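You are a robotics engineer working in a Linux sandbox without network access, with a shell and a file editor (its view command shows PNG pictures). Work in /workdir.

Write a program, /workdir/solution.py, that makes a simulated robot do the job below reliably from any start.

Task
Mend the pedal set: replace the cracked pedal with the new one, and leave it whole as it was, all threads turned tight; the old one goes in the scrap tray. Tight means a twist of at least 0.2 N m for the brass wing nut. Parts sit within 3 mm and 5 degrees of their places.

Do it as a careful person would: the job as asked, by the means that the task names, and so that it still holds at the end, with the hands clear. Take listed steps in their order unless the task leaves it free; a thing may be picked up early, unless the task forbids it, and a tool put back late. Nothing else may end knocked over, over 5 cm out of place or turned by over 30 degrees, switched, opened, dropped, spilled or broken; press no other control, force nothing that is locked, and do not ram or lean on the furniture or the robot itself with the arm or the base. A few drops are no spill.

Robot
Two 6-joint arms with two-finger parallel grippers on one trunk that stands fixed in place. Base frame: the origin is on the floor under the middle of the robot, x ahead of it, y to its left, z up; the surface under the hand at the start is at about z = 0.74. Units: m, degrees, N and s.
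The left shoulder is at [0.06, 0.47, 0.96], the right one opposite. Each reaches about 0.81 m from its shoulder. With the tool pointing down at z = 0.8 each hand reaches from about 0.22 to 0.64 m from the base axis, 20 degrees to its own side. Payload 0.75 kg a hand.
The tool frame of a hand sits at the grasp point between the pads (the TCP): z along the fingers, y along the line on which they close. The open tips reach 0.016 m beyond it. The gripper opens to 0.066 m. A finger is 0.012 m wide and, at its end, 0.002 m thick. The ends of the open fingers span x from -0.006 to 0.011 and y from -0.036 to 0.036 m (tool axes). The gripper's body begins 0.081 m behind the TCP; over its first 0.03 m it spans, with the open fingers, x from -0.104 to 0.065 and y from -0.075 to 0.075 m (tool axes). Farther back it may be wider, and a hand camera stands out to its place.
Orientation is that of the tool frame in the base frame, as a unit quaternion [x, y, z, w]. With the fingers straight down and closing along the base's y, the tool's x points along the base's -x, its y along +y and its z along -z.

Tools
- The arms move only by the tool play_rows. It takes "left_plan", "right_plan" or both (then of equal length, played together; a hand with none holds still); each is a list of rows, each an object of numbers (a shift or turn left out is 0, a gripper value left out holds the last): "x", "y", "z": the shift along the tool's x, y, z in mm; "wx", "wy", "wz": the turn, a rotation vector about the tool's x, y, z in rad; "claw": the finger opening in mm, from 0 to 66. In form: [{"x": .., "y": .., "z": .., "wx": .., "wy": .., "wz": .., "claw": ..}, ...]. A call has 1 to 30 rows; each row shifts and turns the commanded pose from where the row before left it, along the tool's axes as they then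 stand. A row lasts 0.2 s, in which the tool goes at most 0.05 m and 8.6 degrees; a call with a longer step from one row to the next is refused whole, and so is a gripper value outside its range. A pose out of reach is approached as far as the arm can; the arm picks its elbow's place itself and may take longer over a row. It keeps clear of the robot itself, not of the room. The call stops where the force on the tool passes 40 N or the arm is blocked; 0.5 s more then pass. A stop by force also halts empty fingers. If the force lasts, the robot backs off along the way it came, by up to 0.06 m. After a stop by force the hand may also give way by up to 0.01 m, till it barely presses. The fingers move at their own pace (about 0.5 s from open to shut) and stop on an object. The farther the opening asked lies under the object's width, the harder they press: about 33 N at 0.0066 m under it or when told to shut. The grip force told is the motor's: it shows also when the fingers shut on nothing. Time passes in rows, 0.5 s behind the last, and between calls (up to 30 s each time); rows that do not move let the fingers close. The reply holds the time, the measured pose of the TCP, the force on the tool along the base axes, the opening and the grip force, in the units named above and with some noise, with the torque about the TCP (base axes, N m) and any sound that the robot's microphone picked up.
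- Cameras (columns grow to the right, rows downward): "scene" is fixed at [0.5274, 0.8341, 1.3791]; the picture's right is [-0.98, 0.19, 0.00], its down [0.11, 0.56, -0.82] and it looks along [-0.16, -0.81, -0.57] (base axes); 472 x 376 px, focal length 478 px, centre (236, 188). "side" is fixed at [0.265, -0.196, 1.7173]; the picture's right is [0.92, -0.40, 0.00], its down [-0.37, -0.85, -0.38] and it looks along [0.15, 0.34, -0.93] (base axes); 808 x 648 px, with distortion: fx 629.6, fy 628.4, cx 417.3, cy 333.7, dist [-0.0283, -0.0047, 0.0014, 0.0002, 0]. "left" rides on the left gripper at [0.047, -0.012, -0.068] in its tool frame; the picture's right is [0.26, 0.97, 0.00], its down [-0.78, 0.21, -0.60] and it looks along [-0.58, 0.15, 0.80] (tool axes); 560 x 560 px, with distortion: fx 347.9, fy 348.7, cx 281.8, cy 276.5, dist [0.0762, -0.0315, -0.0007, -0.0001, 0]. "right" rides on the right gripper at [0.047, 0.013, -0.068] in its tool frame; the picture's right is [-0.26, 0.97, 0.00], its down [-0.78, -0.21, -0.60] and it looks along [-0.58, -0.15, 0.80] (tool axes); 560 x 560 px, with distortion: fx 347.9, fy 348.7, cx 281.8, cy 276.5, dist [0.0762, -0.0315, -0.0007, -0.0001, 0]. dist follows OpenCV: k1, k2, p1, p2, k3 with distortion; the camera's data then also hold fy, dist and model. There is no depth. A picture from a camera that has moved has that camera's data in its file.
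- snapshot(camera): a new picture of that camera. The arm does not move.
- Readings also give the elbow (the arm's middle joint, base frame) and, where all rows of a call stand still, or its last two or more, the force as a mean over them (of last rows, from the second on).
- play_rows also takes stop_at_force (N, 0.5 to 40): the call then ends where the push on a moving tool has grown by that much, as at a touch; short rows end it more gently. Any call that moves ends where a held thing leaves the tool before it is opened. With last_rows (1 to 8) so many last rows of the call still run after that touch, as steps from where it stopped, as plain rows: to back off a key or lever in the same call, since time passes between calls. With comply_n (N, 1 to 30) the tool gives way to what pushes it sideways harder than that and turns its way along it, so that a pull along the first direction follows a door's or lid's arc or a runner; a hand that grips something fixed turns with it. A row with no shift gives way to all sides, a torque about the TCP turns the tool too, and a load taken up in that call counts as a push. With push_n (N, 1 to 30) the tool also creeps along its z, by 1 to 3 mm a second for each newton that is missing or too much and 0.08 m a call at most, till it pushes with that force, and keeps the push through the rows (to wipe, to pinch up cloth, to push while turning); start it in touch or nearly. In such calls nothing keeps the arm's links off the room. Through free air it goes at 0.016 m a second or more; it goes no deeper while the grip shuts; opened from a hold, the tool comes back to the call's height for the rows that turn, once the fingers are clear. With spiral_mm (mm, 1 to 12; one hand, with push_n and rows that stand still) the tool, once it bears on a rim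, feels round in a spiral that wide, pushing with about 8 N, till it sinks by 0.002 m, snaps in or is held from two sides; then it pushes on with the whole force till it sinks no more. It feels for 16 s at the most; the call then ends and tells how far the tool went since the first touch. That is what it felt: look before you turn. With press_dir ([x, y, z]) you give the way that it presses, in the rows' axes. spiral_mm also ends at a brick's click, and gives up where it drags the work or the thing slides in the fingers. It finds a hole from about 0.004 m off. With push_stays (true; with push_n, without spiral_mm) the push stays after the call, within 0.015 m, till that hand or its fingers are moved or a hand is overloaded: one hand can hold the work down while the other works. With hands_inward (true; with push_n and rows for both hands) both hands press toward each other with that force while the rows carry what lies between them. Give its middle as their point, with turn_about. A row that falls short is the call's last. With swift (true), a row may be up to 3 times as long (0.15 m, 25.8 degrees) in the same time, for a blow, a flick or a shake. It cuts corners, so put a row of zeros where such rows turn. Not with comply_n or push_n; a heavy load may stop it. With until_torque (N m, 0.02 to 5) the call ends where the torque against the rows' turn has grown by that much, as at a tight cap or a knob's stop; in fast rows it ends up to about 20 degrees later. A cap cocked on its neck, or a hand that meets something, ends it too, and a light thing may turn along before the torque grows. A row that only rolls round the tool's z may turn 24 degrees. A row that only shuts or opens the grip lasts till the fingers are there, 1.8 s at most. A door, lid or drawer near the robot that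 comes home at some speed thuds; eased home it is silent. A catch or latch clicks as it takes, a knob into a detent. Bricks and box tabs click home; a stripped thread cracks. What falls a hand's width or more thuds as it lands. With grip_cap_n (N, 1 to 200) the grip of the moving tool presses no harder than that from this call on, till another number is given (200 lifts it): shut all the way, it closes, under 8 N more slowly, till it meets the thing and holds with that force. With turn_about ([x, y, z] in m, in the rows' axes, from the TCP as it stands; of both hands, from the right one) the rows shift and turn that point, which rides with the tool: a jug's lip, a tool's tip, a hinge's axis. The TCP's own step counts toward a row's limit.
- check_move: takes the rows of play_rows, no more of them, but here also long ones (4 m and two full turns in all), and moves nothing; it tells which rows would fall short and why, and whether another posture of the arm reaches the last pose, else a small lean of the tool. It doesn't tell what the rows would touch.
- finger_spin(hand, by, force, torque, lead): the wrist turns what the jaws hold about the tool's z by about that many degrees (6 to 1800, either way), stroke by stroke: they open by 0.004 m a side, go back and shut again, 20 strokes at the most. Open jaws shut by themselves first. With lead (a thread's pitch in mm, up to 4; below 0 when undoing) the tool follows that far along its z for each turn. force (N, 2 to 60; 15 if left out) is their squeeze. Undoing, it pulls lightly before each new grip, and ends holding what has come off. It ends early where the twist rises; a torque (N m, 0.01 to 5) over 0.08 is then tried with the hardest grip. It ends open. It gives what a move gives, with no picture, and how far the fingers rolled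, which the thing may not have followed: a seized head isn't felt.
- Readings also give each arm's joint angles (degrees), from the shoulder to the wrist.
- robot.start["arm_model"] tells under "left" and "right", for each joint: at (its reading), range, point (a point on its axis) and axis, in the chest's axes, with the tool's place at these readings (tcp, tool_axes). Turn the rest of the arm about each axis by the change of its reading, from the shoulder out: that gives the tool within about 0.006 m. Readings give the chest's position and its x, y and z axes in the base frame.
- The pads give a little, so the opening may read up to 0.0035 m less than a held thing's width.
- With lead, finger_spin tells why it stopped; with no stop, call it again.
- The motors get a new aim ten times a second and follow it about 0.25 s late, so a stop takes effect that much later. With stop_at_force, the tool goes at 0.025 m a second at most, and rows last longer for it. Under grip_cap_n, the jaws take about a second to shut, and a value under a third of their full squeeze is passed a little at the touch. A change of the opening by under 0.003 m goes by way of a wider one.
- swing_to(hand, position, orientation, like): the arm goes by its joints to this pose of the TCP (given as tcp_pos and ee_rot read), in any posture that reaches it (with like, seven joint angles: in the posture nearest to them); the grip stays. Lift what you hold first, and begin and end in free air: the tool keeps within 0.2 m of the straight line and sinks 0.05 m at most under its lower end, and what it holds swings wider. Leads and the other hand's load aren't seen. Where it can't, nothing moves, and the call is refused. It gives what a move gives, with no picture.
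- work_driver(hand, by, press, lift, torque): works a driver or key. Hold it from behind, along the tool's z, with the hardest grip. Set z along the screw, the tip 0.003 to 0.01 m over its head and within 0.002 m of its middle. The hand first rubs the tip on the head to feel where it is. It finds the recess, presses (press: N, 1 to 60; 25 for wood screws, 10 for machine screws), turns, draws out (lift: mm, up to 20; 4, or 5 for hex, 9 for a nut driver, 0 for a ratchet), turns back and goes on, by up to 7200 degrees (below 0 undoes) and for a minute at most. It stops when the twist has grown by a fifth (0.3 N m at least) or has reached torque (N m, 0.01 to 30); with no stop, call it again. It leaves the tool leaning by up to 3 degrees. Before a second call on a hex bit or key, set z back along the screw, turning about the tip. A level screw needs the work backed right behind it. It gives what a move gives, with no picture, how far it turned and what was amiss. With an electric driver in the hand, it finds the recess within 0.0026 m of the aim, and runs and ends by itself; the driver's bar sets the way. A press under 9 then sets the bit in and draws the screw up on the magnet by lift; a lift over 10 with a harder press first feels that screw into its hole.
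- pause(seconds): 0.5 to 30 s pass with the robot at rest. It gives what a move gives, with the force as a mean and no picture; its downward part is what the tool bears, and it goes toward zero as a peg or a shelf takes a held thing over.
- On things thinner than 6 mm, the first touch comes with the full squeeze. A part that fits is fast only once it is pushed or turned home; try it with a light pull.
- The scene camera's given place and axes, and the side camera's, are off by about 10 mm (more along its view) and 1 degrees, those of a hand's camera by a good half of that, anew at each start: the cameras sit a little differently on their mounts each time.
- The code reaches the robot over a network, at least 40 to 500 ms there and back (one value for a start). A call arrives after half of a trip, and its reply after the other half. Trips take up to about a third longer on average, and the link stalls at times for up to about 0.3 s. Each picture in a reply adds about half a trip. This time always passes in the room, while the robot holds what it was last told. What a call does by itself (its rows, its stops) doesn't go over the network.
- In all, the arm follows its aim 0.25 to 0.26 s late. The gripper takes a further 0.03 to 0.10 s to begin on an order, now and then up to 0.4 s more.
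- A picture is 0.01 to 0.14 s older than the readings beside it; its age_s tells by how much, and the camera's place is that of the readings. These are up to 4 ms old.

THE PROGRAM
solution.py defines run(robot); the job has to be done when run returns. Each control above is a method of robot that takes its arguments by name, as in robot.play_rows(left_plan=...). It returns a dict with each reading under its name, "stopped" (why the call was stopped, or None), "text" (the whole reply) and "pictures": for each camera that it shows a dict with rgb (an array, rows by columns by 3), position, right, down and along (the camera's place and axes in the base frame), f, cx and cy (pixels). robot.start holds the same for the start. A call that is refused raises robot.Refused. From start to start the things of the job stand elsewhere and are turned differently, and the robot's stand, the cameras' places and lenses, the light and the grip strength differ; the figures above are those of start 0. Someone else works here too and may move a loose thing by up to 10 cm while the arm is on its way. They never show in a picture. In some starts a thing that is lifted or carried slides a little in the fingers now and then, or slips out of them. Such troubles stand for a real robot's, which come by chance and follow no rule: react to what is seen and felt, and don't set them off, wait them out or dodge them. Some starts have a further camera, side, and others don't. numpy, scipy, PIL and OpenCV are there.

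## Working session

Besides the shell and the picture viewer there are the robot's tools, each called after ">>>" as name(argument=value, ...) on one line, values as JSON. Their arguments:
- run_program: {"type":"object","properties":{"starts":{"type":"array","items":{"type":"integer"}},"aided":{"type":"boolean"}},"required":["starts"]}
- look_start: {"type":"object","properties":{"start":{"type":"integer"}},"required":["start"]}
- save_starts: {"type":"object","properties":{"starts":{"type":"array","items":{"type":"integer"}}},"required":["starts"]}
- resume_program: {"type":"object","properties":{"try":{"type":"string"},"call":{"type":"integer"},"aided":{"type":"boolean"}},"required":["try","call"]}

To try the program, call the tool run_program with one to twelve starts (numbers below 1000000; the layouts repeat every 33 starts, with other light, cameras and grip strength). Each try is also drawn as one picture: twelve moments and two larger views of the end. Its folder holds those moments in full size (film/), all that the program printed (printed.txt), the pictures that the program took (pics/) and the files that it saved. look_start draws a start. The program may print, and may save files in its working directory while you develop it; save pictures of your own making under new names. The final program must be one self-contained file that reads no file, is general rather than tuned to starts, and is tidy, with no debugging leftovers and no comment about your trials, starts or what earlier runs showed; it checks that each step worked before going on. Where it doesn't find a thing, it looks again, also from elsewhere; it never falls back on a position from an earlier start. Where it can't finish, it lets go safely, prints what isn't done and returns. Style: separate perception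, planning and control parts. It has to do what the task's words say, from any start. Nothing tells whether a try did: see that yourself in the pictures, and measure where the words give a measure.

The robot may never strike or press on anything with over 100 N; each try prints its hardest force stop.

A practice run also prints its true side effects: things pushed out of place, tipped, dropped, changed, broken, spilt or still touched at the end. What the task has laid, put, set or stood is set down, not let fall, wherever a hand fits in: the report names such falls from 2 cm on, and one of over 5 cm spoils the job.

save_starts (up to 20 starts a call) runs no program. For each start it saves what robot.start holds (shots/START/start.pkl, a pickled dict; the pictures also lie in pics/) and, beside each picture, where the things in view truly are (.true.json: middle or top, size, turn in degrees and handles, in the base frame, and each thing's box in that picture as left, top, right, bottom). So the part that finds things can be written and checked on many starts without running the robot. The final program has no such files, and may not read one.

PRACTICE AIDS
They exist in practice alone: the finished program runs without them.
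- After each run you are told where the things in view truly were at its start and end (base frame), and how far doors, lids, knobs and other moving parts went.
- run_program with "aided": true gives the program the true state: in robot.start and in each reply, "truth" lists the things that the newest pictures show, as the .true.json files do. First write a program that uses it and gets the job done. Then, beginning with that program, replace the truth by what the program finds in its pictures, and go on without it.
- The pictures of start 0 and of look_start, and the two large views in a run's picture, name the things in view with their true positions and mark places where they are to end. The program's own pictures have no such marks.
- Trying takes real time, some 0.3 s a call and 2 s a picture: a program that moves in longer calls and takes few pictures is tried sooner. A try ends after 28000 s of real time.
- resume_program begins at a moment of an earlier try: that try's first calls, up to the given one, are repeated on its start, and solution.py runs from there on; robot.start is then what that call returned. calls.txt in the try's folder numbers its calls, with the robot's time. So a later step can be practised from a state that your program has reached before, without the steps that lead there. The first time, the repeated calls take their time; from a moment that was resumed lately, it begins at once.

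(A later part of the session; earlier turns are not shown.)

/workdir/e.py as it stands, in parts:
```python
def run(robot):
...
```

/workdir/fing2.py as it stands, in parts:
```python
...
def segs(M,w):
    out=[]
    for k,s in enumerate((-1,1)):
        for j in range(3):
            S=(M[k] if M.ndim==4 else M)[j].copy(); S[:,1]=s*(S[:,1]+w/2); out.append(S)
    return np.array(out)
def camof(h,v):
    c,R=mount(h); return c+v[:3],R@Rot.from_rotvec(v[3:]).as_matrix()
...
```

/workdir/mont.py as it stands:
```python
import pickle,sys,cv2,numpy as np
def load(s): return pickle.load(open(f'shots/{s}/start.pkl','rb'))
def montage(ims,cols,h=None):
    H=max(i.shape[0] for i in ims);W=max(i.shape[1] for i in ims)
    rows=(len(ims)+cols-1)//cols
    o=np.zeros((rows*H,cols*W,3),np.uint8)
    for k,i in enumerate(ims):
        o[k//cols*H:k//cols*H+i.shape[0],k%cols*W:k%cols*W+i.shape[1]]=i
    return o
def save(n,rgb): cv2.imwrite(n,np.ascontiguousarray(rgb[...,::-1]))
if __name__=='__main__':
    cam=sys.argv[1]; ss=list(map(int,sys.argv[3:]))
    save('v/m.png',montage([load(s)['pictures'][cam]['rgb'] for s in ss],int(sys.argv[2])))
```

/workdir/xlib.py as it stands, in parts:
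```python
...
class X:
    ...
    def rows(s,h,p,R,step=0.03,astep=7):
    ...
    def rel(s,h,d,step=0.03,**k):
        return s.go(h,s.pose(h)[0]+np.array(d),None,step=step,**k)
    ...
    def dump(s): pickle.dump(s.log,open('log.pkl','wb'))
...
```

>>> run_program(starts=[1,4,28], aided=true)

```text
start 1: the program ran to its end; ended at 90 s after 99 calls; force stops 0; side effects: none; picture: runs/005_start1/film.png
truly, at the start (base frame, m): pedal housing middle [0.46, 0.134, 0.783], turned -148.0 degrees; left pedal middle [0.5, 0.195, 0.779], turned -148.0 degrees; middle pedal middle [0.444, 0.159, 0.779], turned -148.0 degrees; new pedal middle [0.476, -0.07, 0.75], turned 73.0 degrees; housing cover middle [0.46, 0.134, 0.815], turned -148.0 degrees; brass wing nut middle [0.547, 0.168, 0.822], turned -148.0 degrees; brass wing nut middle [0.392, 0.07, 0.822], turned -148.0 degrees; cracked pedal middle [0.388, 0.124, 0.779], turned -148.0 degrees; brass scrap top [0.427, -0.202, 0.744], turned -90.0 degrees; scrap tray middle [0.427, -0.202, 0.754], turned -90.0 degrees; hammer rest rail middle [0.432, 0.492, 0.748], turned -1.0 degrees; felt hammer head middle [0.339, 0.565, 0.779], turned -90.0 degrees; felt hammer head middle [0.339, 0.597, 0.779], turned -90.0 degrees; white mailer left inner wall middle [0.355, -0.393, 0.741], turned to 0.0 degrees (shut 90.0, open 0.0); felt hammer head middle [0.339, 0.629, 0.779], turned -90.0 degrees; white mailer left wall top middle [0.355, -0.425, 0.741], turned to 0.0 degrees (shut 90.0, open 0.0)
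truly, at the end (base frame, m): pedal housing middle [0.46, 0.134, 0.783], turned -148.0 degrees; left pedal middle [0.5, 0.195, 0.779], turned -148.0 degrees; middle pedal middle [0.444, 0.159, 0.779], turned -148.0 degrees; new pedal middle [0.476, -0.07, 0.75], turned 73.0 degrees; housing cover middle [0.46, 0.134, 0.815], turned -148.0 degrees; brass wing nut middle [0.547, 0.168, 0.822], turned -148.0 degrees; brass wing nut middle [0.392, 0.07, 0.822], turned -148.0 degrees; cracked pedal middle [0.388, 0.124, 0.779], turned -148.0 degrees; brass scrap top [0.427, -0.202, 0.744], turned -90.0 degrees; white mailer left inner wall middle [0.355, -0.393, 0.741], turned to 0.0 degrees (shut 90.0, open 0.0); white mailer left wall top middle [0.355, -0.425, 0.741], turned to 0.0 degrees (shut 90.0, open 0.0); scrap tray middle [0.427, -0.202, 0.754], turned -90.0 degrees; white mailer left outer wall middle [0.355, -0.457, 0.741], turned to -0.0 degrees (shut 90.0, open 0.0); white mailer left front ear middle [0.268, -0.464, 0.741], turned to -0.0 degrees (shut 90.0, open 0.0); white mailer left back ear middle [0.442, -0.464, 0.741], turned to 0.0 degrees (shut 90.0, open 0.0); leaflet middle [0.722, 0.072, 0.873], turned -88.0 degrees
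truly, parts that move: white mailer left inner wall turns from 90 (shut) to 0 (open) degrees: 0 at the start, 0 to 0 on the way, 0 at the end; white mailer left wall top turns from 90 (shut) to 0 (open) degrees: 0 at the start, 0 to 0 on the way, 0 at the end; white mailer left outer wall turns from 90 (shut) to 0 (open) degrees: -0 at the start, -0 to -0 on the way, -0 at the end; white mailer left front ear turns from 90 (shut) to 0 (open) degrees: -0 at the start, -0 to -0 on the way, -0 at the end; white mailer left back ear turns from 90 (shut) to 0 (open) degrees: 0 at the start, 0 to 0 on the way, 0 at the end; white mailer front wall turns from 90 (shut) to 0 (open) degrees: 0 at the start, 0 to 0 on the way, 0 at the end

start 4: the program ran to its end; ended at 116 s after 99 calls; force stops 0; side effects: none; picture: runs/005_start4/film.png
truly, at the start (base frame, m): pedal housing middle [0.434, 0.152, 0.783], turned -68.0 degrees; left pedal middle [0.381, 0.202, 0.779], turned -68.0 degrees; middle pedal middle [0.406, 0.14, 0.779], turned -68.0 degrees; new pedal middle [0.442, -0.088, 0.75], turned -112.0 degrees; housing cover middle [0.434, 0.152, 0.815], turned -68.0 degrees; brass wing nut middle [0.416, 0.244, 0.822], turned -68.0 degrees; brass wing nut middle [0.485, 0.073, 0.822], turned -68.0 degrees; cracked pedal middle [0.431, 0.079, 0.779], turned -68.0 degrees; brass scrap top [0.427, -0.252, 0.744], turned -90.0 degrees; scrap tray middle [0.427, -0.252, 0.754], turned -90.0 degrees; hammer rest rail middle [0.432, 0.442, 0.748], turned -1.0 degrees; felt hammer head middle [0.339, 0.515, 0.779], turned -90.0 degrees; felt hammer head middle [0.339, 0.547, 0.779], turned -90.0 degrees; felt hammer head middle [0.339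, 0.579, 0.779], turned -90.0 degrees
truly, at the end (base frame, m): pedal housing middle [0.434, 0.152, 0.783], turned -68.0 degrees; left pedal middle [0.381, 0.202, 0.779], turned -68.0 degrees; middle pedal middle [0.406, 0.14, 0.779], turned -68.0 degrees; new pedal middle [0.442, -0.088, 0.75], turned -112.0 degrees; housing cover middle [0.434, 0.152, 0.815], turned -68.0 degrees; brass wing nut middle [0.416, 0.244, 0.822], turned -68.0 degrees; brass wing nut middle [0.485, 0.073, 0.822], turned -68.0 degrees; cracked pedal middle [0.431, 0.079, 0.779], turned -68.0 degrees; brass scrap top [0.427, -0.252, 0.744], turned -90.0 degrees; scrap tray middle [0.427, -0.252, 0.754], turned -90.0 degrees; white mailer left inner wall middle [0.355, -0.443, 0.741], turned to 0.0 degrees (shut 90.0, open 0.0); white mailer left wall top middle [0.355, -0.475, 0.741], turned to 0.0 degrees (shut 90.0, open 0.0); white mailer left outer wall middle [0.355, -0.507, 0.741], turned to -0.0 degrees (shut 90.0, open 0.0); white mailer left front ear middle [0.268, -0.514, 0.741], turned to -0.0 degrees (shut 90.0, open 0.0); white mailer left back ear middle [0.442, -0.514, 0.741], turned to 0.0 degrees (shut 90.0, open 0.0); hammer rest rail middle [0.432, 0.442, 0.748], turned -1.0 degrees
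truly, parts that move: white mailer left inner wall turns from 90 (shut) to 0 (open) degrees: 0 at the start, 0 to 0 on the way, 0 at the end; white mailer left wall top turns from 90 (shut) to 0 (open) degrees: 0 at the start, 0 to 0 on the way, 0 at the end; white mailer left outer wall turns from 90 (shut) to 0 (open) degrees: -0 at the start, -0 to -0 on the way, -0 at the end; white mailer left front ear turns from 90 (shut) to 0 (open) degrees: -0 at the start, -0 to -0 on the way, -0 at the end; white mailer left back ear turns from 90 (shut) to 0 (open) degrees: 0 at the start, 0 to 0 on the way, 0 at the end; white mailer left lid wing turns from 90 (shut) to 0 (open) degrees: 0 at the start, 0 to 0 on the way, 0 at the end

start 28: the program ran to its end; ended at 95 s after 99 calls; force stops 0; side effects: none; picture: runs/005_start28/film.png
truly, at the start (base frame, m): pedal housing middle [0.453, 0.217, 0.783], turned -91.0 degrees; left pedal middle [0.424, 0.284, 0.779], turned -91.0 degrees; middle pedal middle [0.423, 0.217, 0.779], turned -91.0 degrees; new pedal middle [0.381, -0.015, 0.75], turned 78.0 degrees; housing cover middle [0.453, 0.217, 0.815], turned -91.0 degrees; brass wing nut middle [0.472, 0.309, 0.822], turned -91.0 degrees; brass wing nut middle [0.47, 0.125, 0.822], turned -91.0 degrees; cracked pedal middle [0.422, 0.151, 0.779], turned -91.0 degrees; brass scrap top [0.427, -0.202, 0.744], turned -90.0 degrees; felt hammer head middle [0.339, 0.565, 0.779], turned -90.0 degrees; scrap tray middle [0.427, -0.202, 0.754], turned -90.0 degrees; hammer rest rail middle [0.432, 0.492, 0.748], turned -1.0 degrees; felt hammer head middle [0.339, 0.597, 0.779], turned -90.0 degrees; felt hammer head middle [0.339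, 0.629, 0.779], turned -90.0 degrees; felt hammer head middle [0.339, 0.661, 0.779], turned -90.0 degrees; head rack middle [0.335, 0.645, 0.761], turned -90.0 degrees
truly, at the end (base frame, m): pedal housing middle [0.453, 0.217, 0.783], turned -91.0 degrees; left pedal middle [0.424, 0.284, 0.779], turned -91.0 degrees; middle pedal middle [0.423, 0.217, 0.779], turned -91.0 degrees; new pedal middle [0.381, -0.015, 0.75], turned 78.0 degrees; housing cover middle [0.453, 0.217, 0.815], turned -91.0 degrees; brass wing nut middle [0.472, 0.309, 0.822], turned -91.0 degrees; brass wing nut middle [0.47, 0.125, 0.822], turned -91.0 degrees; cracked pedal middle [0.422, 0.151, 0.779], turned -91.0 degrees; brass scrap top [0.427, -0.202, 0.744], turned -90.0 degrees; white mailer left inner wall middle [0.355, -0.393, 0.741], turned to 0.0 degrees (shut 90.0, open 0.0); white mailer left wall top middle [0.355, -0.425, 0.741], turned to 0.0 degrees (shut 90.0, open 0.0); scrap tray middle [0.427, -0.202, 0.754], turned -90.0 degrees; white mailer left front ear middle [0.268, -0.464, 0.741], turned to -0.0 degrees (shut 90.0, open 0.0); white mailer left outer wall middle [0.355, -0.457, 0.741], turned to -0.0 degrees (shut 90.0, open 0.0); white mailer left back ear middle [0.442, -0.464, 0.741], turned to 0.0 degrees (shut 90.0, open 0.0); hammer rest rail middle [0.432, 0.492, 0.748], turned -1.0 degrees
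truly, parts that move: white mailer left inner wall turns from 90 (shut) to 0 (open) degrees: 0 at the start, 0 to 0 on the way, 0 at the end; white mailer left wall top turns from 90 (shut) to 0 (open) degrees: 0 at the start, 0 to 0 on the way, 0 at the end; white mailer left outer wall turns from 90 (shut) to 0 (open) degrees: -0 at the start, -0 to -0 on the way, -0 at the end; white mailer left back ear turns from 90 (shut) to 0 (open) degrees: 0 at the start, 0 to 0 on the way, 0 at the end; white mailer front wall turns from 90 (shut) to 0 (open) degrees: 0 at the start, 0 to 0 on the way, 0 at the end; white mailer left front ear turns from 90 (shut) to 0 (open) degrees: -0 at the start, -0 to -0 on the way, -0 at the end
```

```bash
cd /workdir; cat > vl.py <<'E'
import sys,pickle,glob
from mont import *
def getlog(run,start=None):
    if isinstance(run,str) and ':' in run: run,start=run.split(':')
    d=sorted(glob.glob(f'runs/{int(run):03d}_'+('*' if start is None else f'start{start}')))[0]
    return pickle.load(open(d+'/log.pkl','rb'))
def gam(i,g=.7): return (255*(i/255.)**g).astype(np.uint8)
if __name__=='__main__':
    L=getlog(sys.argv[1]); idx=list(map(int,sys.argv[3:])) or range(len(L))
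    ims=[]
    for i in idx:
        im=gam(L[i]['pic']['rgb']); cv2.putText(im,f"{i} {L[i]['tag']}",(5,15),0,0.5,(0,255,0),1); ims.append(im)
    save('v/m.png',montage(ims,int(sys.argv[2])))
E
python3 vl.py 5:1 3 3 9 14 19 24 29
```

```text
(no output)
```

View /workdir/v/m.png

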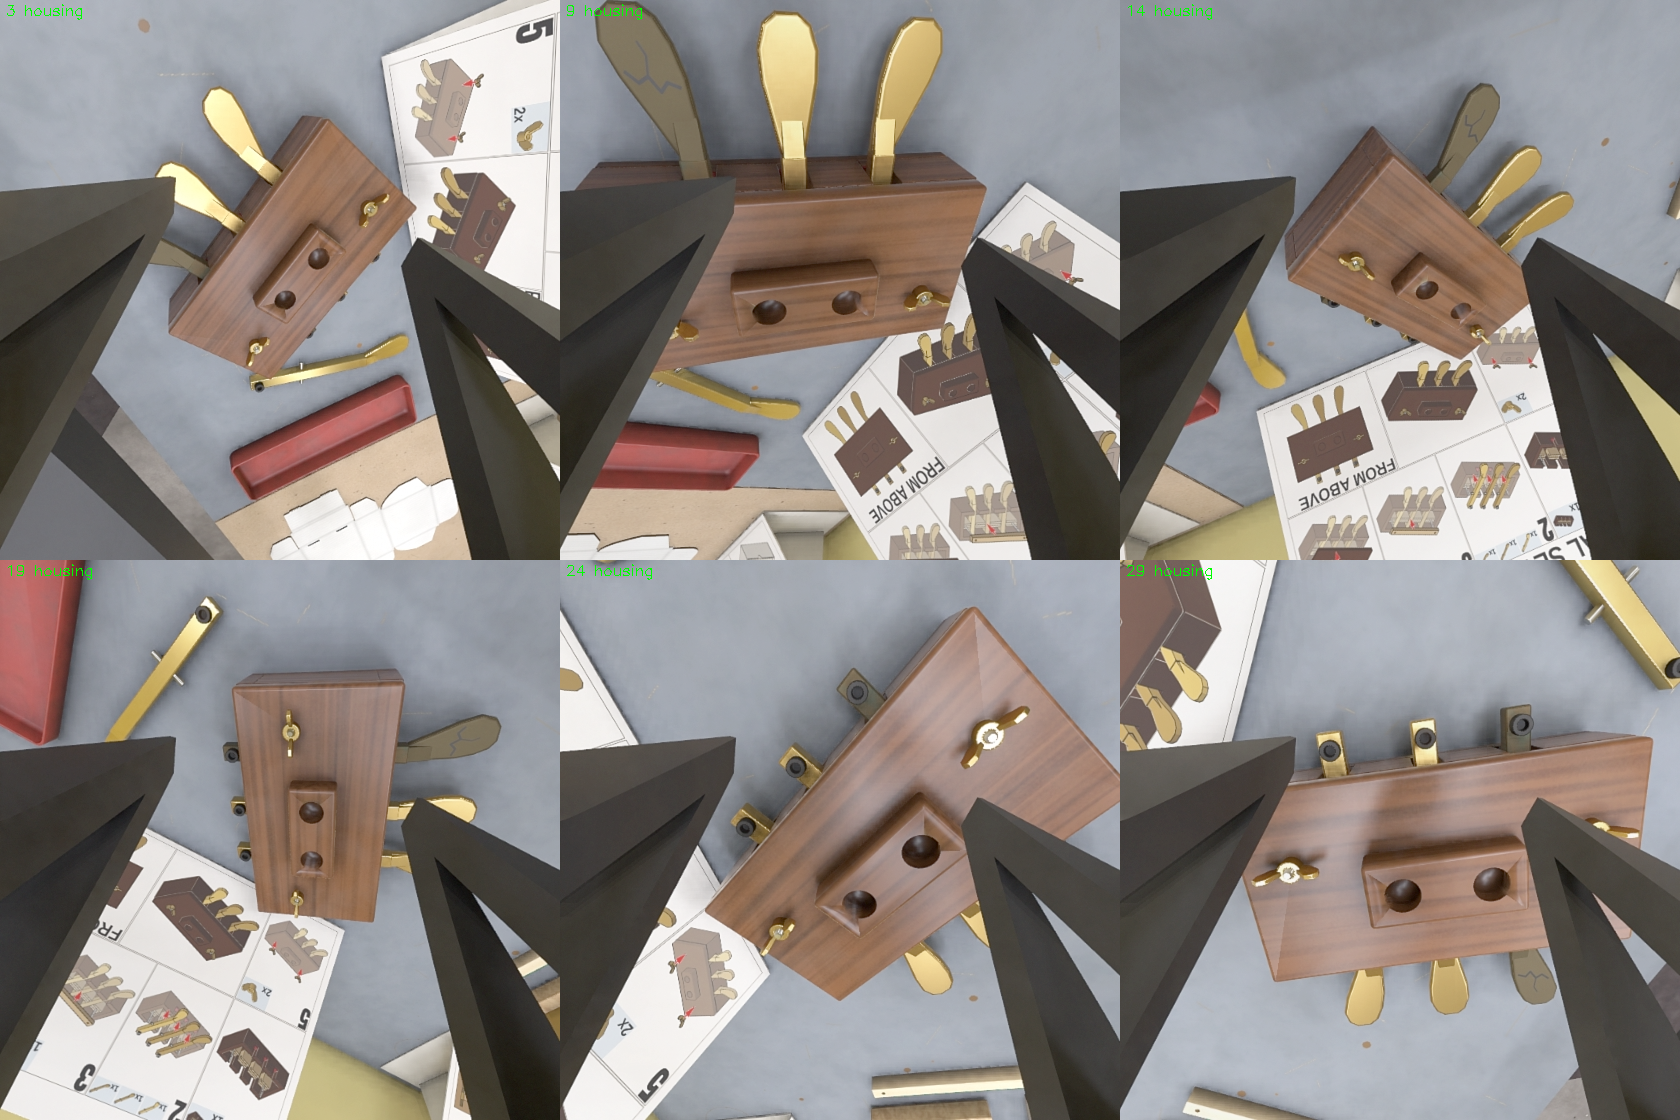

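```bash
cd /workdir; cat > vis.py <<'E'
import numpy as np, cv2
from scipy.spatial.transform import Rotation as Rot
def unit(v): v=np.asarray(v,float); return v/np.linalg.norm(v,axis=-1,keepdims=True)
def frame(R=None,p=(0,0,0)):
    T=np.eye(4); T[:3,3]=p
    if R is not None: T[:3,:3]=R
    return T
def Rz(a): c,s=np.cos(a),np.sin(a); return np.array([[c,-s,0],[s,c,0],[0,0,1.]])
def twist(v): return frame(cv2.Rodrigues(np.asarray(v[3:6],float))[0],v[:3])
def untwist(T): return np.r_[T[:3,3],Rot.from_matrix(T[:3,:3]).as_rotvec()]
def inv(T): return frame(T[:3,:3].T,-T[:3,:3].T@T[:3,3])
def app(T,P): return np.asarray(P)@T[:3,:3].T+T[:3,3]
def sample(img,uv):
    uv=np.asarray(uv,np.float32); m=uv.reshape(-1,2); n=len(m); pad=(-n)%1024
    m=np.concatenate([m,np.zeros((pad,2),np.float32)]).reshape(-1,1024,2)
    o=cv2.remap(img,m,None,cv2.INTER_LINEAR,borderMode=cv2.BORDER_REPLICATE)
    return o.reshape((-1,)+img.shape[2:])[:n].reshape(uv.shape[:-1]+img.shape[2:])
class View:
    def __init__(s,pic):
        s.pic=pic; s.rgb=pic['rgb']; s.h,s.w=s.rgb.shape[:2]
        s.f=np.array([pic['f'],pic.get('fy',pic['f'])]); s.c=np.array([pic['cx'],pic['cy']]); s.dist=np.array(pic.get('dist',np.zeros(5)),float)
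        s.given=frame(Rot.from_matrix(np.stack([pic['right'],pic['down'],pic['along']],1)).as_matrix(),pic['position'])
        s.img=cv2.GaussianBlur(s.rgb.astype(np.float32),(0,0),0.7); s.log=np.log(s.img+8)
        s.free=np.ones((s.h,s.w),np.float32); s.free[:3]=s.free[-3:]=0; s.free[:,:3]=s.free[:,-3:]=0
    def px(s,P):
        z=np.maximum(P[...,2],1e-3); x=P[...,0]/z; y=P[...,1]/z; k1,k2,p1,p2,k3=s.dist; r2=np.minimum(x*x+y*y,2.0)
        g=1+r2*(k1+r2*(k2+r2*k3))
        return np.stack([x*g+2*p1*x*y+p2*(r2+2*x*x),y*g+p1*(r2+2*y*y)+2*p2*x*y],-1)*s.f+s.c
    def rays(s,uv):
        K=np.array([[s.f[0],0,s.c[0]],[0,s.f[1],s.c[1]],[0,0,1]])
        p=cv2.undistortPoints(np.asarray(uv,float).reshape(-1,1,2),K,s.dist)[:,0]
        return np.c_[p,np.ones(len(p))]
E
cat > geo.py <<'E'
# offline geometry tools
from vis import *
import fing2,pickle
from vl import getlog,gam
from mont import *
from scipy.optimize import least_squares
np.set_printoptions(precision=4,suppress=True,linewidth=200)
FM,FV=pickle.load(open('fm.pkl','rb'))
def mountT(h,v=np.zeros(6)):
    c,R=fing2.camof(h,v); return frame(R,c)
def finger_mask(V,h,v,w):
    Tc=inv(mountT(h,v)); S=fing2.segs(FM,w); m=np.zeros((V.h,V.w),np.uint8)
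    for k in(0,3):
        t=np.linspace(0,1,12)[:,None]
        a=S[k+1][0]+t*1.1*(S[k+1][1]-S[k+1][0]); b=S[k+2][0]+t*1.5*(S[k+2][1]-S[k+2][0])
        A=V.px(app(Tc,a));B=V.px(app(Tc,b)); sx=-2000 if k==0 else 2500
        cv2.fillPoly(m,[np.vstack([A[::-1],B,[[sx,B[-1,1]],[sx,3000],[A[-1,0],3000]]]).astype(np.int32)],1)
    V.free*=1-cv2.dilate(m,np.ones((9,9),np.uint8))
class Shape:
    def __init__(s): s.rows=[]; s.boxes=[]; s.names=[]
    def add(s,P,T,A,B,r=0,crease=False,name=''):
        n=len(P); 
        if name not in s.names: s.names.append(name)
        s.rows.append(np.c_[P,np.broadcast_to(unit(T),(n,3)),np.broadcast_to(unit(A),(n,3)),np.broadcast_to(unit(B),(n,3)),np.full(n,r),np.full(n,crease),np.full(n,s.names.index(name))])
    def line(s,a,b,A,B,n,**k):
        a=np.array(a,float);b=np.array(b,float); s.add(a+((np.arange(n)+.5)/n)[:,None]*(b-a),b-a,A,B,**k)
    def box(s,lo,hi,step=.005,r=0,which='tsb',crease='',name='',solid=True,n=None):
        lo=np.array(lo,float);hi=np.array(hi,float);E=np.eye(3)
        if solid:s.boxes.append((lo,hi))
        for ax in range(3):
            i,j=[k for k in range(3) if k!=ax]
            for si in(-1,1):
                for sj in(-1,1):
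                    kind='s' if ax==2 else ('t' if sj>0 else 'b')
                    if kind not in which: continue
                    a=lo.copy();a[i]=hi[i] if si>0 else lo[i];a[j]=hi[j] if sj>0 else lo[j];b=a.copy();b[ax]=hi[ax]-.002;a[ax]+=.002
                    s.line(a,b,si*E[i],sj*E[j],n[ax] if n else max(1,int((b[ax]-a[ax])/step)),r=r,crease=kind in crease,name=name+kind)
    def ring(s,c,r,n,hole=True,**k):
        a=np.arange(n)*2*np.pi/n; d=np.c_[np.cos(a),np.sin(a),0*a]
        s.add(np.array(c)+r*d,np.c_[-d[:,1],d[:,0],0*a],[0,0,1],-d if hole else d,**k)
    def done(s):
        D=np.vstack(s.rows); s.P,s.T,s.A,s.B=D[:,:3],D[:,3:6],D[:,6:9],D[:,9:12]; s.r=D[:,12]; s.crease=D[:,13]>0; s.id=D[:,14].astype(int); return s
    def contour(s,eye):
        d=unit(eye-s.P); a=(d*s.A).sum(1); b=(d*s.B).sum(1)
        sil=a*b<0; n=unit(np.cross(s.T,d)); sg=np.sign((n*(s.A+s.B)).sum(1)); n=n*np.where(sg==0,1,sg)[:,None]
        P=s.P-s.r[:,None]*(s.A+s.B)+s.r[:,None]*np.where(sil[:,None],n,unit(s.A+s.B))
        vis=(sil|(s.crease&(a>0)&(b>0)))
        for lo,hi in s.boxes:
            with np.errstate(divide='ignore',invalid='ignore'):
                t0=(lo+.0006-s.P)/d;t1=(hi-.0006-s.P)/d
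            near=np.minimum(t0,t1).max(1);far=np.maximum(t0,t1).min(1)
            vis&=~((near<far)&(far>.002))
        return P,n,vis,sil
def project(V,S,T):
    "T: shape->camera"
    P,n3,vis,sil=S.contour(inv(T)[:3,3]); uv=V.px(app(T,P)); t=unit(V.px(app(T,P+1e-4*S.T))-uv+1e-12); n=np.c_[t[:,1],-t[:,0]]
    n*=np.where(((V.px(app(T,P+1e-4*n3))-uv)*n).sum(1)<0,-1,1)[:,None]
    vis=vis&(sample(V.free,uv)>.9)&(app(T,P)[:,2]>.02)
    return P,uv,n,vis,sil
def edges(V,uv,n,rng,K=3):
    t=np.arange(-rng-1.5,rng+1.51,.5); tan=np.c_[-n[:,1],n[:,0]]
    pr=sum(sample(V.img,uv[:,None]+t[None,:,None]*n[:,None]+k*tan[:,None]) for k in(-1.2,0,1.2))/3
    d=pr[:,2:]-pr[:,:-2]; g=np.linalg.norm(d,axis=2); rel=np.linalg.norm(d/(pr[:,1:-1].mean(2,keepdims=True)+15),axis=2); t=t[1:-1]
    a,b,c=g[:,:-2],g[:,1:-1],g[:,2:]; st=np.where((b>a)&(b>=c),rel[:,1:-1],0); off=t[1:-1]+.25*(a-c)/np.minimum(a-2*b+c,-1e-6)
    k=np.argsort(-st,1)[:,:K]; return np.take_along_axis(off,k,1),np.take_along_axis(st,k,1)
def draw(V,S,T,im=None,z=1,col=(0,255,0),org=(0,0)):
    if im is None: im=cv2.resize(gam(V.rgb),None,fx=z,fy=z,interpolation=cv2.INTER_CUBIC)
    P,uv,n,vis,sil=project(V,S,T)
    for a in uv[vis]: cv2.circle(im,tuple(np.round(((a-org+.5)*z-.5)*8).astype(int).tolist()),8,col,-1,cv2.LINE_AA,3)
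    return im
def measure(V,S,T,rng,thr=.05):
    P,uv,n,vis,sil=project(V,S,T); i=np.flatnonzero(vis)
    if not len(i): return i,np.zeros((0,2)),np.zeros((0,2))
    off,st=edges(V,uv[i],n[i],rng); sc=np.minimum(st,.3)*(st>thr)*np.exp(-.5*(off/rng*1.2)**2); k=sc.argmax(1); r=np.arange(len(i)); ok=sc[r,k]>0
    return i[ok],(uv[i]+off[r,k][:,None]*n[i])[ok],n[i][ok]
def resid(V,S,T,m):
    i,q,n=m; P=S.contour(inv(T)[:3,3])[0][i]; return ((V.px(app(T,P))-q)*n).sum(1)
def coarse(V,S,T,rng=60):
    red=cv2.GaussianBlur(np.clip(V.log[...,0]-V.log[...,2],0,.5),(0,0),2); best=(-9,)
    for roll in np.radians(np.arange(-6,6.1,2)):
      for sc in (-.012,0,.012):
        T1=twist([0,0,sc,0,0,roll])@T; P,uv,n,vis,sil=project(V,S,T1); k=vis&sil&np.isin(S.id,[S.names.index(a) for a in S.names if a.startswith('H')])
        a=np.arange(-rng,rng+1,3.); D=np.stack(np.meshgrid(a,a),-1).reshape(-1,1,2); q=uv[k][::2]+D; nn=n[k][::2]
        s=((sample(red,q-3*nn)-sample(red,q+3*nn))*sample(V.free,q)).sum(1)
        if s.max()>best[0]: best=(s.max(),T1,D[s.argmax(),0],P[k],uv[k])
    _,T1,d,P,uv=best
    x=least_squares(lambda x:(V.px(app(twist([0,0,0,*x])@T1,P))-uv-d).ravel(),np.zeros(3)).x
    return twist([0,0,0,*x])@T1
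def fit(V,S,T,rs=(12,8,5,3,2),sd=np.array([.01,.01,.01,.05,.05,.05])):
    x=np.zeros(6);T0=T
    for rng in rs:
        m=measure(V,S,twist(x)@T0,rng)
        x=least_squares(lambda x:np.r_[resid(V,S,twist(x)@T0,m),x/sd*rng/8],x,loss='cauchy',f_scale=rng/5,x_scale=.01,max_nfev=15).x
    return twist(x)@T0,m
def closed(g):
    S=Shape(); L,W,H,r,bl,bw,bv,bh,sr,su,r2,Hb,r3=g
    S.box([-L,-W,.06],[L,W,H],r=r,which='t',name='Hc',n=(40,22,2))
    S.box([-L,-W,Hb],[L,W,.06],r=r3,which='sb',name='Hh',n=(40,22,8))
    S.box([-bl,bv-bw,H],[bl,bv+bw,bh],r=r2,which='ts',name='blk',n=(12,6,2))
    for s in(-1,1): S.ring([s*su,bv,bh],sr,24,crease=True,name='sock')
    S.boxes+= [(np.array([u-.008,-.16,.03]),np.array([u+.008,.094,.046])) for u in(-.06,0,.06)]
    return S.done()
G0=np.array([.125,.0675,.072,.002,.05,.02,.012,.094,.011,.026,.003,0,.001])
def truthT(truth,name='housing cover'):
    t=[t for t in truth if t['name']==name][0]; return frame(Rz(np.radians(t['yaw'])),t['centre'][:2]+[.74])
E
cat > g1.py <<'E'
from geo import *
S=closed(G0); out=[]
for s in (1,4,28):
    L=getlog(5,s); H=truthT(L[0]['truth']); v=FV[2*s]
    for e in L:
        V=View(e['pic']); finger_mask(V,'left',v,.066); cam=V.given@inv(mountT('left'))@mountT('left',v)
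        T=coarse(V,S,inv(cam)@H); T,m=fit(V,S,T); r=resid(V,S,T,m)
        out.append(dict(s=s,V=V,T=T,e=e,H=H,v=v,cam=cam)); print(s,len(r),round((abs(r)<.7).mean(),2),end=' | ')
pickle.dump(out,open('g1.pkl','wb'))
save('v/m.png',montage([draw(o['V'],S,o['T']) for o in [out[k] for k in(9,24,29,45,60,80)]],3))
E
time python3 g1.py
```

```text
1 56 0.8 | 1 155 0.76 | 1 134 0.76 | 1 176 0.72 | 1 169 0.75 | 1 167 0.66 | 1 154 0.74 | 1 143 0.78 | 1 144 0.79 | 1 136 0.75 | 1 154 0.6 | 1 133 0.6 | 1 136 0.65 | 1 139 0.81 | 1 144 0.65 | 1 137 0.53 | 1 154 0.8 | 1 140 0.79 | 1 131 0.6 | 1 185 0.77 | 1 160 0.64 | 1 179 0.59 | 1 160 0.72 | 1 180 0.61 | 1 113 0.49 | 1 161 0.66 | 1 152 0.72 | 1 117 0.6 | 1 126 0.65 | 1 126 0.76 | 1 122 0.63 | 1 138 0.64 | 1 91 0.79 | 1 61 0.72 | 4 111 0.76 | 4 136 0.68 | 4 122 0.71 | 4 178 0.72 | 4 161 0.72 | 4 173 0.74 | 4 158 0.7 | 4 177 0.75 | 4 164 0.82 | 4 171 0.82 | 4 150 0.59 | 4 147 0.88 | 4 148 0.78 | 4 155 0.83 | 4 156 0.87 | 4 145 0.61 | 4 162 0.76 | 4 150 0.73 | 4 151 0.79 | 4 145 0.78 | 4 121 0.85 | 4 149 0.74 | 4 133 0.76 | 4 114 0.71 | 4 156 0.65 | 4 126 0.63 | 4 169 0.77 | 4 131 0.84 | 4 168 0.73 | 4 171 0.71 | 4 141 0.79 | 4 142 0.67 | 4 86 0.79 | 4 49 0.9 | 28 68 0.91 | 28 136 0.65 | 28 127 0.69 | 28 183 0.73 | 28 170 0.71 | 28 161 0.75 | 28 170 0.82 | 28 190 0.72 | 28 150 0.68 | 28 141 0.79 | 28 148 0.7 | 28 164 0.76 | 28 112 0.82 | 28 146 0.75 | 28 153 0.8 | 28 134 0.72 | 28 110 0.65 | 28 144 0.69 | 28 156 0.6 | 28 124 0.77 | 28 151 0.7 | 28 142 0.75 | 28 123 0.72 | 28 149 0.81 | 28 163 0.64 | 28 119 0.68 | 28 188 0.7 | 28 164 0.68 | 28 149 0.72 | 28 179 0.66 | 28 169 0.61 | 28 123 0.68 | 28 69 0.74 | 28 48 0.77 | 
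real	0m44.760s
user	0m41.567s
sys	0m4.700s
```

View /workdir/v/m.png

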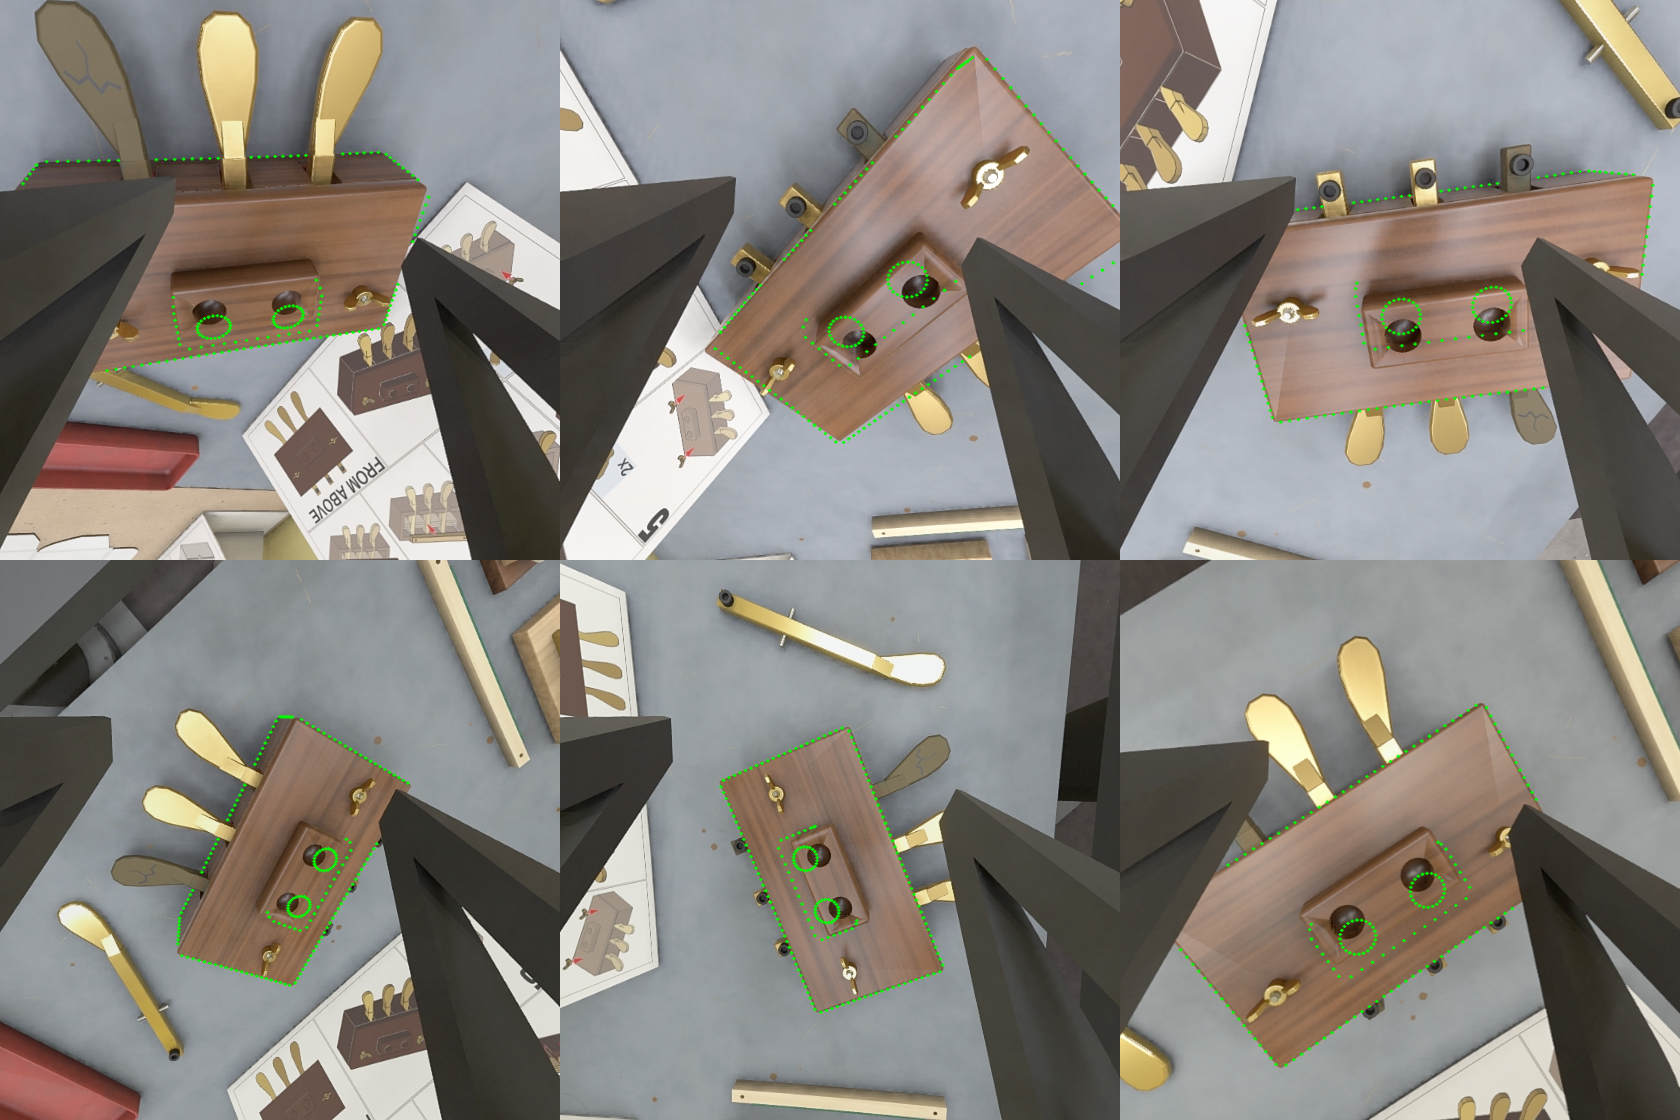

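```bash
cd /workdir; cat >> geo.py <<'E'
def ba(items,shape,g,sd,rs=(8,5,3,2,2),psd=np.array([.01,.01,.01,.05,.05,.05])):
    g=np.array(g,float);g0=g.copy();sd=np.array(sd,float);free=np.flatnonzero(sd>0)
    for rng in rs:
        S=shape(g); ms=[measure(o['V'],S,o['T'],rng) for o in items]
        for it in range(3):
            S=shape(g); Sg=[shape(g+1e-5*np.eye(len(g))[k]) for k in free]
            A=np.diag(1/sd[free]**2); b=-(g-g0)[free]/sd[free]**2; keep=[]
            for o,m in zip(items,ms):
                V,T=o['V'],o['T']; r=resid(V,S,T,m); s=rng/6; w=1/(1+(r/s)**2)/s**2
                Jp=np.stack([(resid(V,S,twist(1e-6*e)@T,m)-r)/1e-6 for e in np.eye(6)],1); Jg=np.stack([(resid(V,s_,T,m)-r)/1e-5 for s_ in Sg],1); Jg=np.clip(Jg,-1e4,1e4)
                Hpp=np.linalg.inv(Jp.T@(w[:,None]*Jp)+np.diag(1/psd**2)); Hpg=Jp.T@(w[:,None]*Jg); bp=-Jp.T@(w*r)
                A+=Jg.T@(w[:,None]*Jg)-Hpg.T@Hpp@Hpg; b+=-Jg.T@(w*r)-Hpg.T@Hpp@bp; keep.append((Hpp,Hpg,bp))
            dg=np.linalg.solve(A,b); g[free]+=dg
            for o,(Hpp,Hpg,bp) in zip(items,keep): o['T']=twist(Hpp@(bp-Hpg@dg))@o['T']; o['C']=Hpp
        S=shape(g); r=np.concatenate([resid(o['V'],S,o['T'],m) for o,m in zip(items,ms)]); I=np.concatenate([S.id[m[0]] for m in ms])
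    print(np.round(g*1000,2)); print({n:(int((I==k).sum()),round(float(np.median(r[I==k])),2),round(float(np.median(abs(r[I==k]))),2)) for k,n in enumerate(S.names) if (I==k).any()})
    return g
E
cat > g2.py <<'E'
from geo import *
out=pickle.load(open('g1.pkl','rb')); g=G0.copy(); g[6]=0.0
g=ba(out,closed,g,[0,0,0]+[.003]*10,rs=(12,8,5,3,2,2))
g2=ba(out,closed,g,[0]+[.003]*12,rs=(2,2))
for o in out: o['T'],_=fit(o['V'],closed(g),o['T'],rs=(3,2))
pickle.dump(out,open('g2.pkl','wb')); np.save('g.npy',g)
E
time python3 g2.py
cat > g3.py <<'E'
from geo import *
out=pickle.load(open('g2.pkl','rb'))
for o in out[:34]+out[34:44]:
    true=o['H']@inv(o['T'])@inv(mountT('left',o['v'])); read=o['V'].given@inv(mountT('left'))
    print(o['s'],np.round(o['e']['r']['left_joint angles']),np.round((true-read)[:3,3]*1000,1),np.round(Rot.from_matrix(true[:3,:3]@read[:3,:3].T).as_rotvec(degrees=True),2))
E
python3 g3.py
```

```text
[125.    67.5   72.     2.74  46.8   19.17  -0.13  94.38  10.83  26.     2.48   0.47   1.22]
{'Hct': (7677, 0.0, 0.11), 'Hhb': (2013, 0.01, 0.11), 'Hhs': (844, -0.03, 0.18), 'blkt': (1889, 0.03, 0.57), 'blks': (315, -0.72, 1.4), 'sock': (4549, -0.02, 0.13)}
[125.    67.46  71.87   2.18  46.28  19.    -0.08  94.46  10.83  26.02   1.86   0.49   0.98]
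{'Hct': (7660, 0.0, 0.11), 'Hhb': (2024, 0.01, 0.11), 'Hhs': (845, -0.04, 0.18), 'blkt': (1896, -0.01, 0.45), 'blks': (290, -0.27, 0.82), 'sock': (4547, -0.01, 0.13)}
1 [20.  5.  0. 82.  0. 94. 20.] [ 17.7 -33.8  22.4] [ 6.13  1.83 -0.59]
1 [ 42.  26.   0.  67. -21.  91. -97.] [-0.5 -3.7  2. ] [-0.45 -1.22 -1.11]
1 [  28.   42.    0.   47.    5.   95. -104.] [ 0.3 -1.8  4.4] [ 0.62 -1.62 -0.34]
1 [ 35.   5.   0.  89. -14.  77. -84.] [ 0.2 -2.8  2.8] [-0.16 -1.33 -1.  ]
1 [ 40.  10.   0.  81. -22.  84. -72.] [-0.1 -3.3  2.8] [-0.29 -1.25 -1.12]
1 [ 21.   6.   0.  95.   5.  76. -85.] [ 0.6 -0.5  1.1] [ 0.16 -1.46 -0.78]
1 [ 49.  22.   0.  68. -23. 101. -50.] [-0.2 -2.9  1.5] [-0.73 -1.11 -1.15]
1 [ 29.  36.   0.  44.   0. 111. -60.] [-0.2 -1.9  0.3] [-0.21 -1.48 -0.56]
1 [ 40.  15.   0.  89. -14.  78. -35.] [ 0.3 -3.3  1.9] [-0.53 -1.17 -1.17]
1 [ 41.  13.   0.  98. -13.  67. -23.] [-0.1 -3.5  2.2] [-0.68 -1.15 -1.3 ]
1 [ 53.  22.   0.  63. -12. 115. -12.] [ 42.1 -61.2  48.1] [12.03  7.98 -1.14]
1 [ 56.  37.   0.  59. -15. 106.   5.] [-0.3 -2.6  5.2] [-1.18  0.04 -1.62]
1 [ 57.  18.   0.  88. -10.  82.  15.] [ 9.1 30.8 24.5] [-5.07  3.87 -6.5 ]
1 [32. 16.  0. 87. 12. 80. -8.] [ 0.2 -1.2  0.4] [-0.28 -1.44 -0.66]
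1 [ 66.  23.   0.  73. -12.  97.  38.] [ 1.9 24.9 23.9] [-5.14  2.07 -3.84]
1 [56. 19.  0. 87. -9. 78. 39.] [ 5.3 14.4 17.9] [-3.9   2.44 -2.19]
1 [ 52.   4.   0. 104.   3.  60.  40.] [-1.1 -2.1  2.9] [-1.08 -1.27 -0.96]
1 [53. 32.  0. 70. -5. 80. 52.] [-1.3 -3.4  2.6] [-1.17 -1.12 -1.  ]
1 [42. 43.  0. 48.  8. 98. 49.] [-1.2 -2.4  1.2] [-0.86 -1.4  -0.58]
1 [52. 19.  0. 71.  6. 83. 66.] [-0.8 -1.3  3.3] [-1.09 -1.23 -0.63]
1 [50. 22.  0. 82. -2. 71. 74.] [-0.1 -1.   9.2] [-2.25  0.53 -1.15]
1 [50. 42.  0. 44.  4. 96. 84.] [ 0.6 -2.2 11.3] [-2.59  0.15  0.05]
1 [43. 16.  0. 82. 15. 71. 79.] [-1.  -1.1  2. ] [-0.67 -1.5  -0.51]
1 [43. 19.  0. 65. 20. 78. 89.] [ 0.6  3.5 10.3] [-1.95 -0.73 -0.07]
1 [ 44.  43.   0.  49.   8.  82. 102.] [-6.2  3.6  7.9] [-4.43 -4.37 -0.05]
1 [ 52.  33.   0.  47.   1.  85. 119.] [ 2.4 -3.5 17.7] [-2.01  0.32 -0.42]
1 [ 46.  43.   0.  43.   3.  83. 122.] [-1.7 -2.8  3.3] [-0.78 -1.3  -0.55]
1 [ 37.  25.   0.  85.  17.  49. 111.] [-1.7 -2.   2.7] [-0.4  -1.68 -0.62]
1 [ 37.  42.   0.  53.  13.  72. 126.] [ 0.  -3.8 15. ] [-2.62 -1.56  0.33]
1 [ 37.  44.   0.  48.  11.  75. 136.] [-1.9 -2.7  2.3] [-0.38 -1.57 -0.57]
1 [ 39.  22.   0.  90.   3.  48. 148.] [-1.5 -2.9  3. ] [-0.61 -1.56 -0.96]
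1 [50. 23.  0. 79. -1. 78. 85.] [-10.9  -6.5   4.7] [-0.86 -2.18 -1.56]
1 [ 50.  23.   0.  79.  -1.  78. 119.] [ 0.2 -3.4  5.6] [-0.77 -0.22 -1.1 ]
1 [ 50.  23.   0.  79.  -1.  78. 154.] [ 0.9 -5.7  3.2] [ 0.45 -0.21 -1.  ]
4 [38. -3.  0. 90.  0. 94. 38.] [ 3.2 -0.6 24.7] [-1.47  3.06  0.76]
4 [ 43.  20.   0.  76. -21.  88. -96.] [-3.  -3.1  0.2] [-1.38 -0.09 -0.  ]
4 [  28.   33.    0.   63.    4.   88. -105.] [-0.4 -1.9  1.8] [-1.51 -0.35  0.47]
4 [ 36.  -1.   0.  96. -15.  76. -83.] [-2.7 -3.2  1.4] [-1.44 -0.2   0.09]
4 [ 40.   4.   0.  89. -21.  82. -70.] [  1.5 -12.   12. ] [ 1.59  1.13 -0.34]
4 [ 20.   0.   0. 102.   5.  74. -87.] [ 0.  -1.7  2.5] [-1.33 -0.59  0.59]
4 [ 49.  16.   0.  76. -22.  99. -48.] [ 0.2 -3.   4.1] [-1.15  1.46  0.17]
4 [ 29.  27.   0.  60.   1. 104. -60.] [ 0.7 -2.8  6.9] [-0.69 -0.03  0.19]
4 [ 40.   9.   0.  97. -14.  75. -34.] [-2.4 -2.5  0.4] [-1.67  0.13  0.38]
4 [ 42.   8.   0. 105. -13.  65. -22.] [-2.3 -2.   0.7] [-1.66  0.14  0.54]
real	0m29.884s
user	0m27.614s
sys	0m2.391s
```

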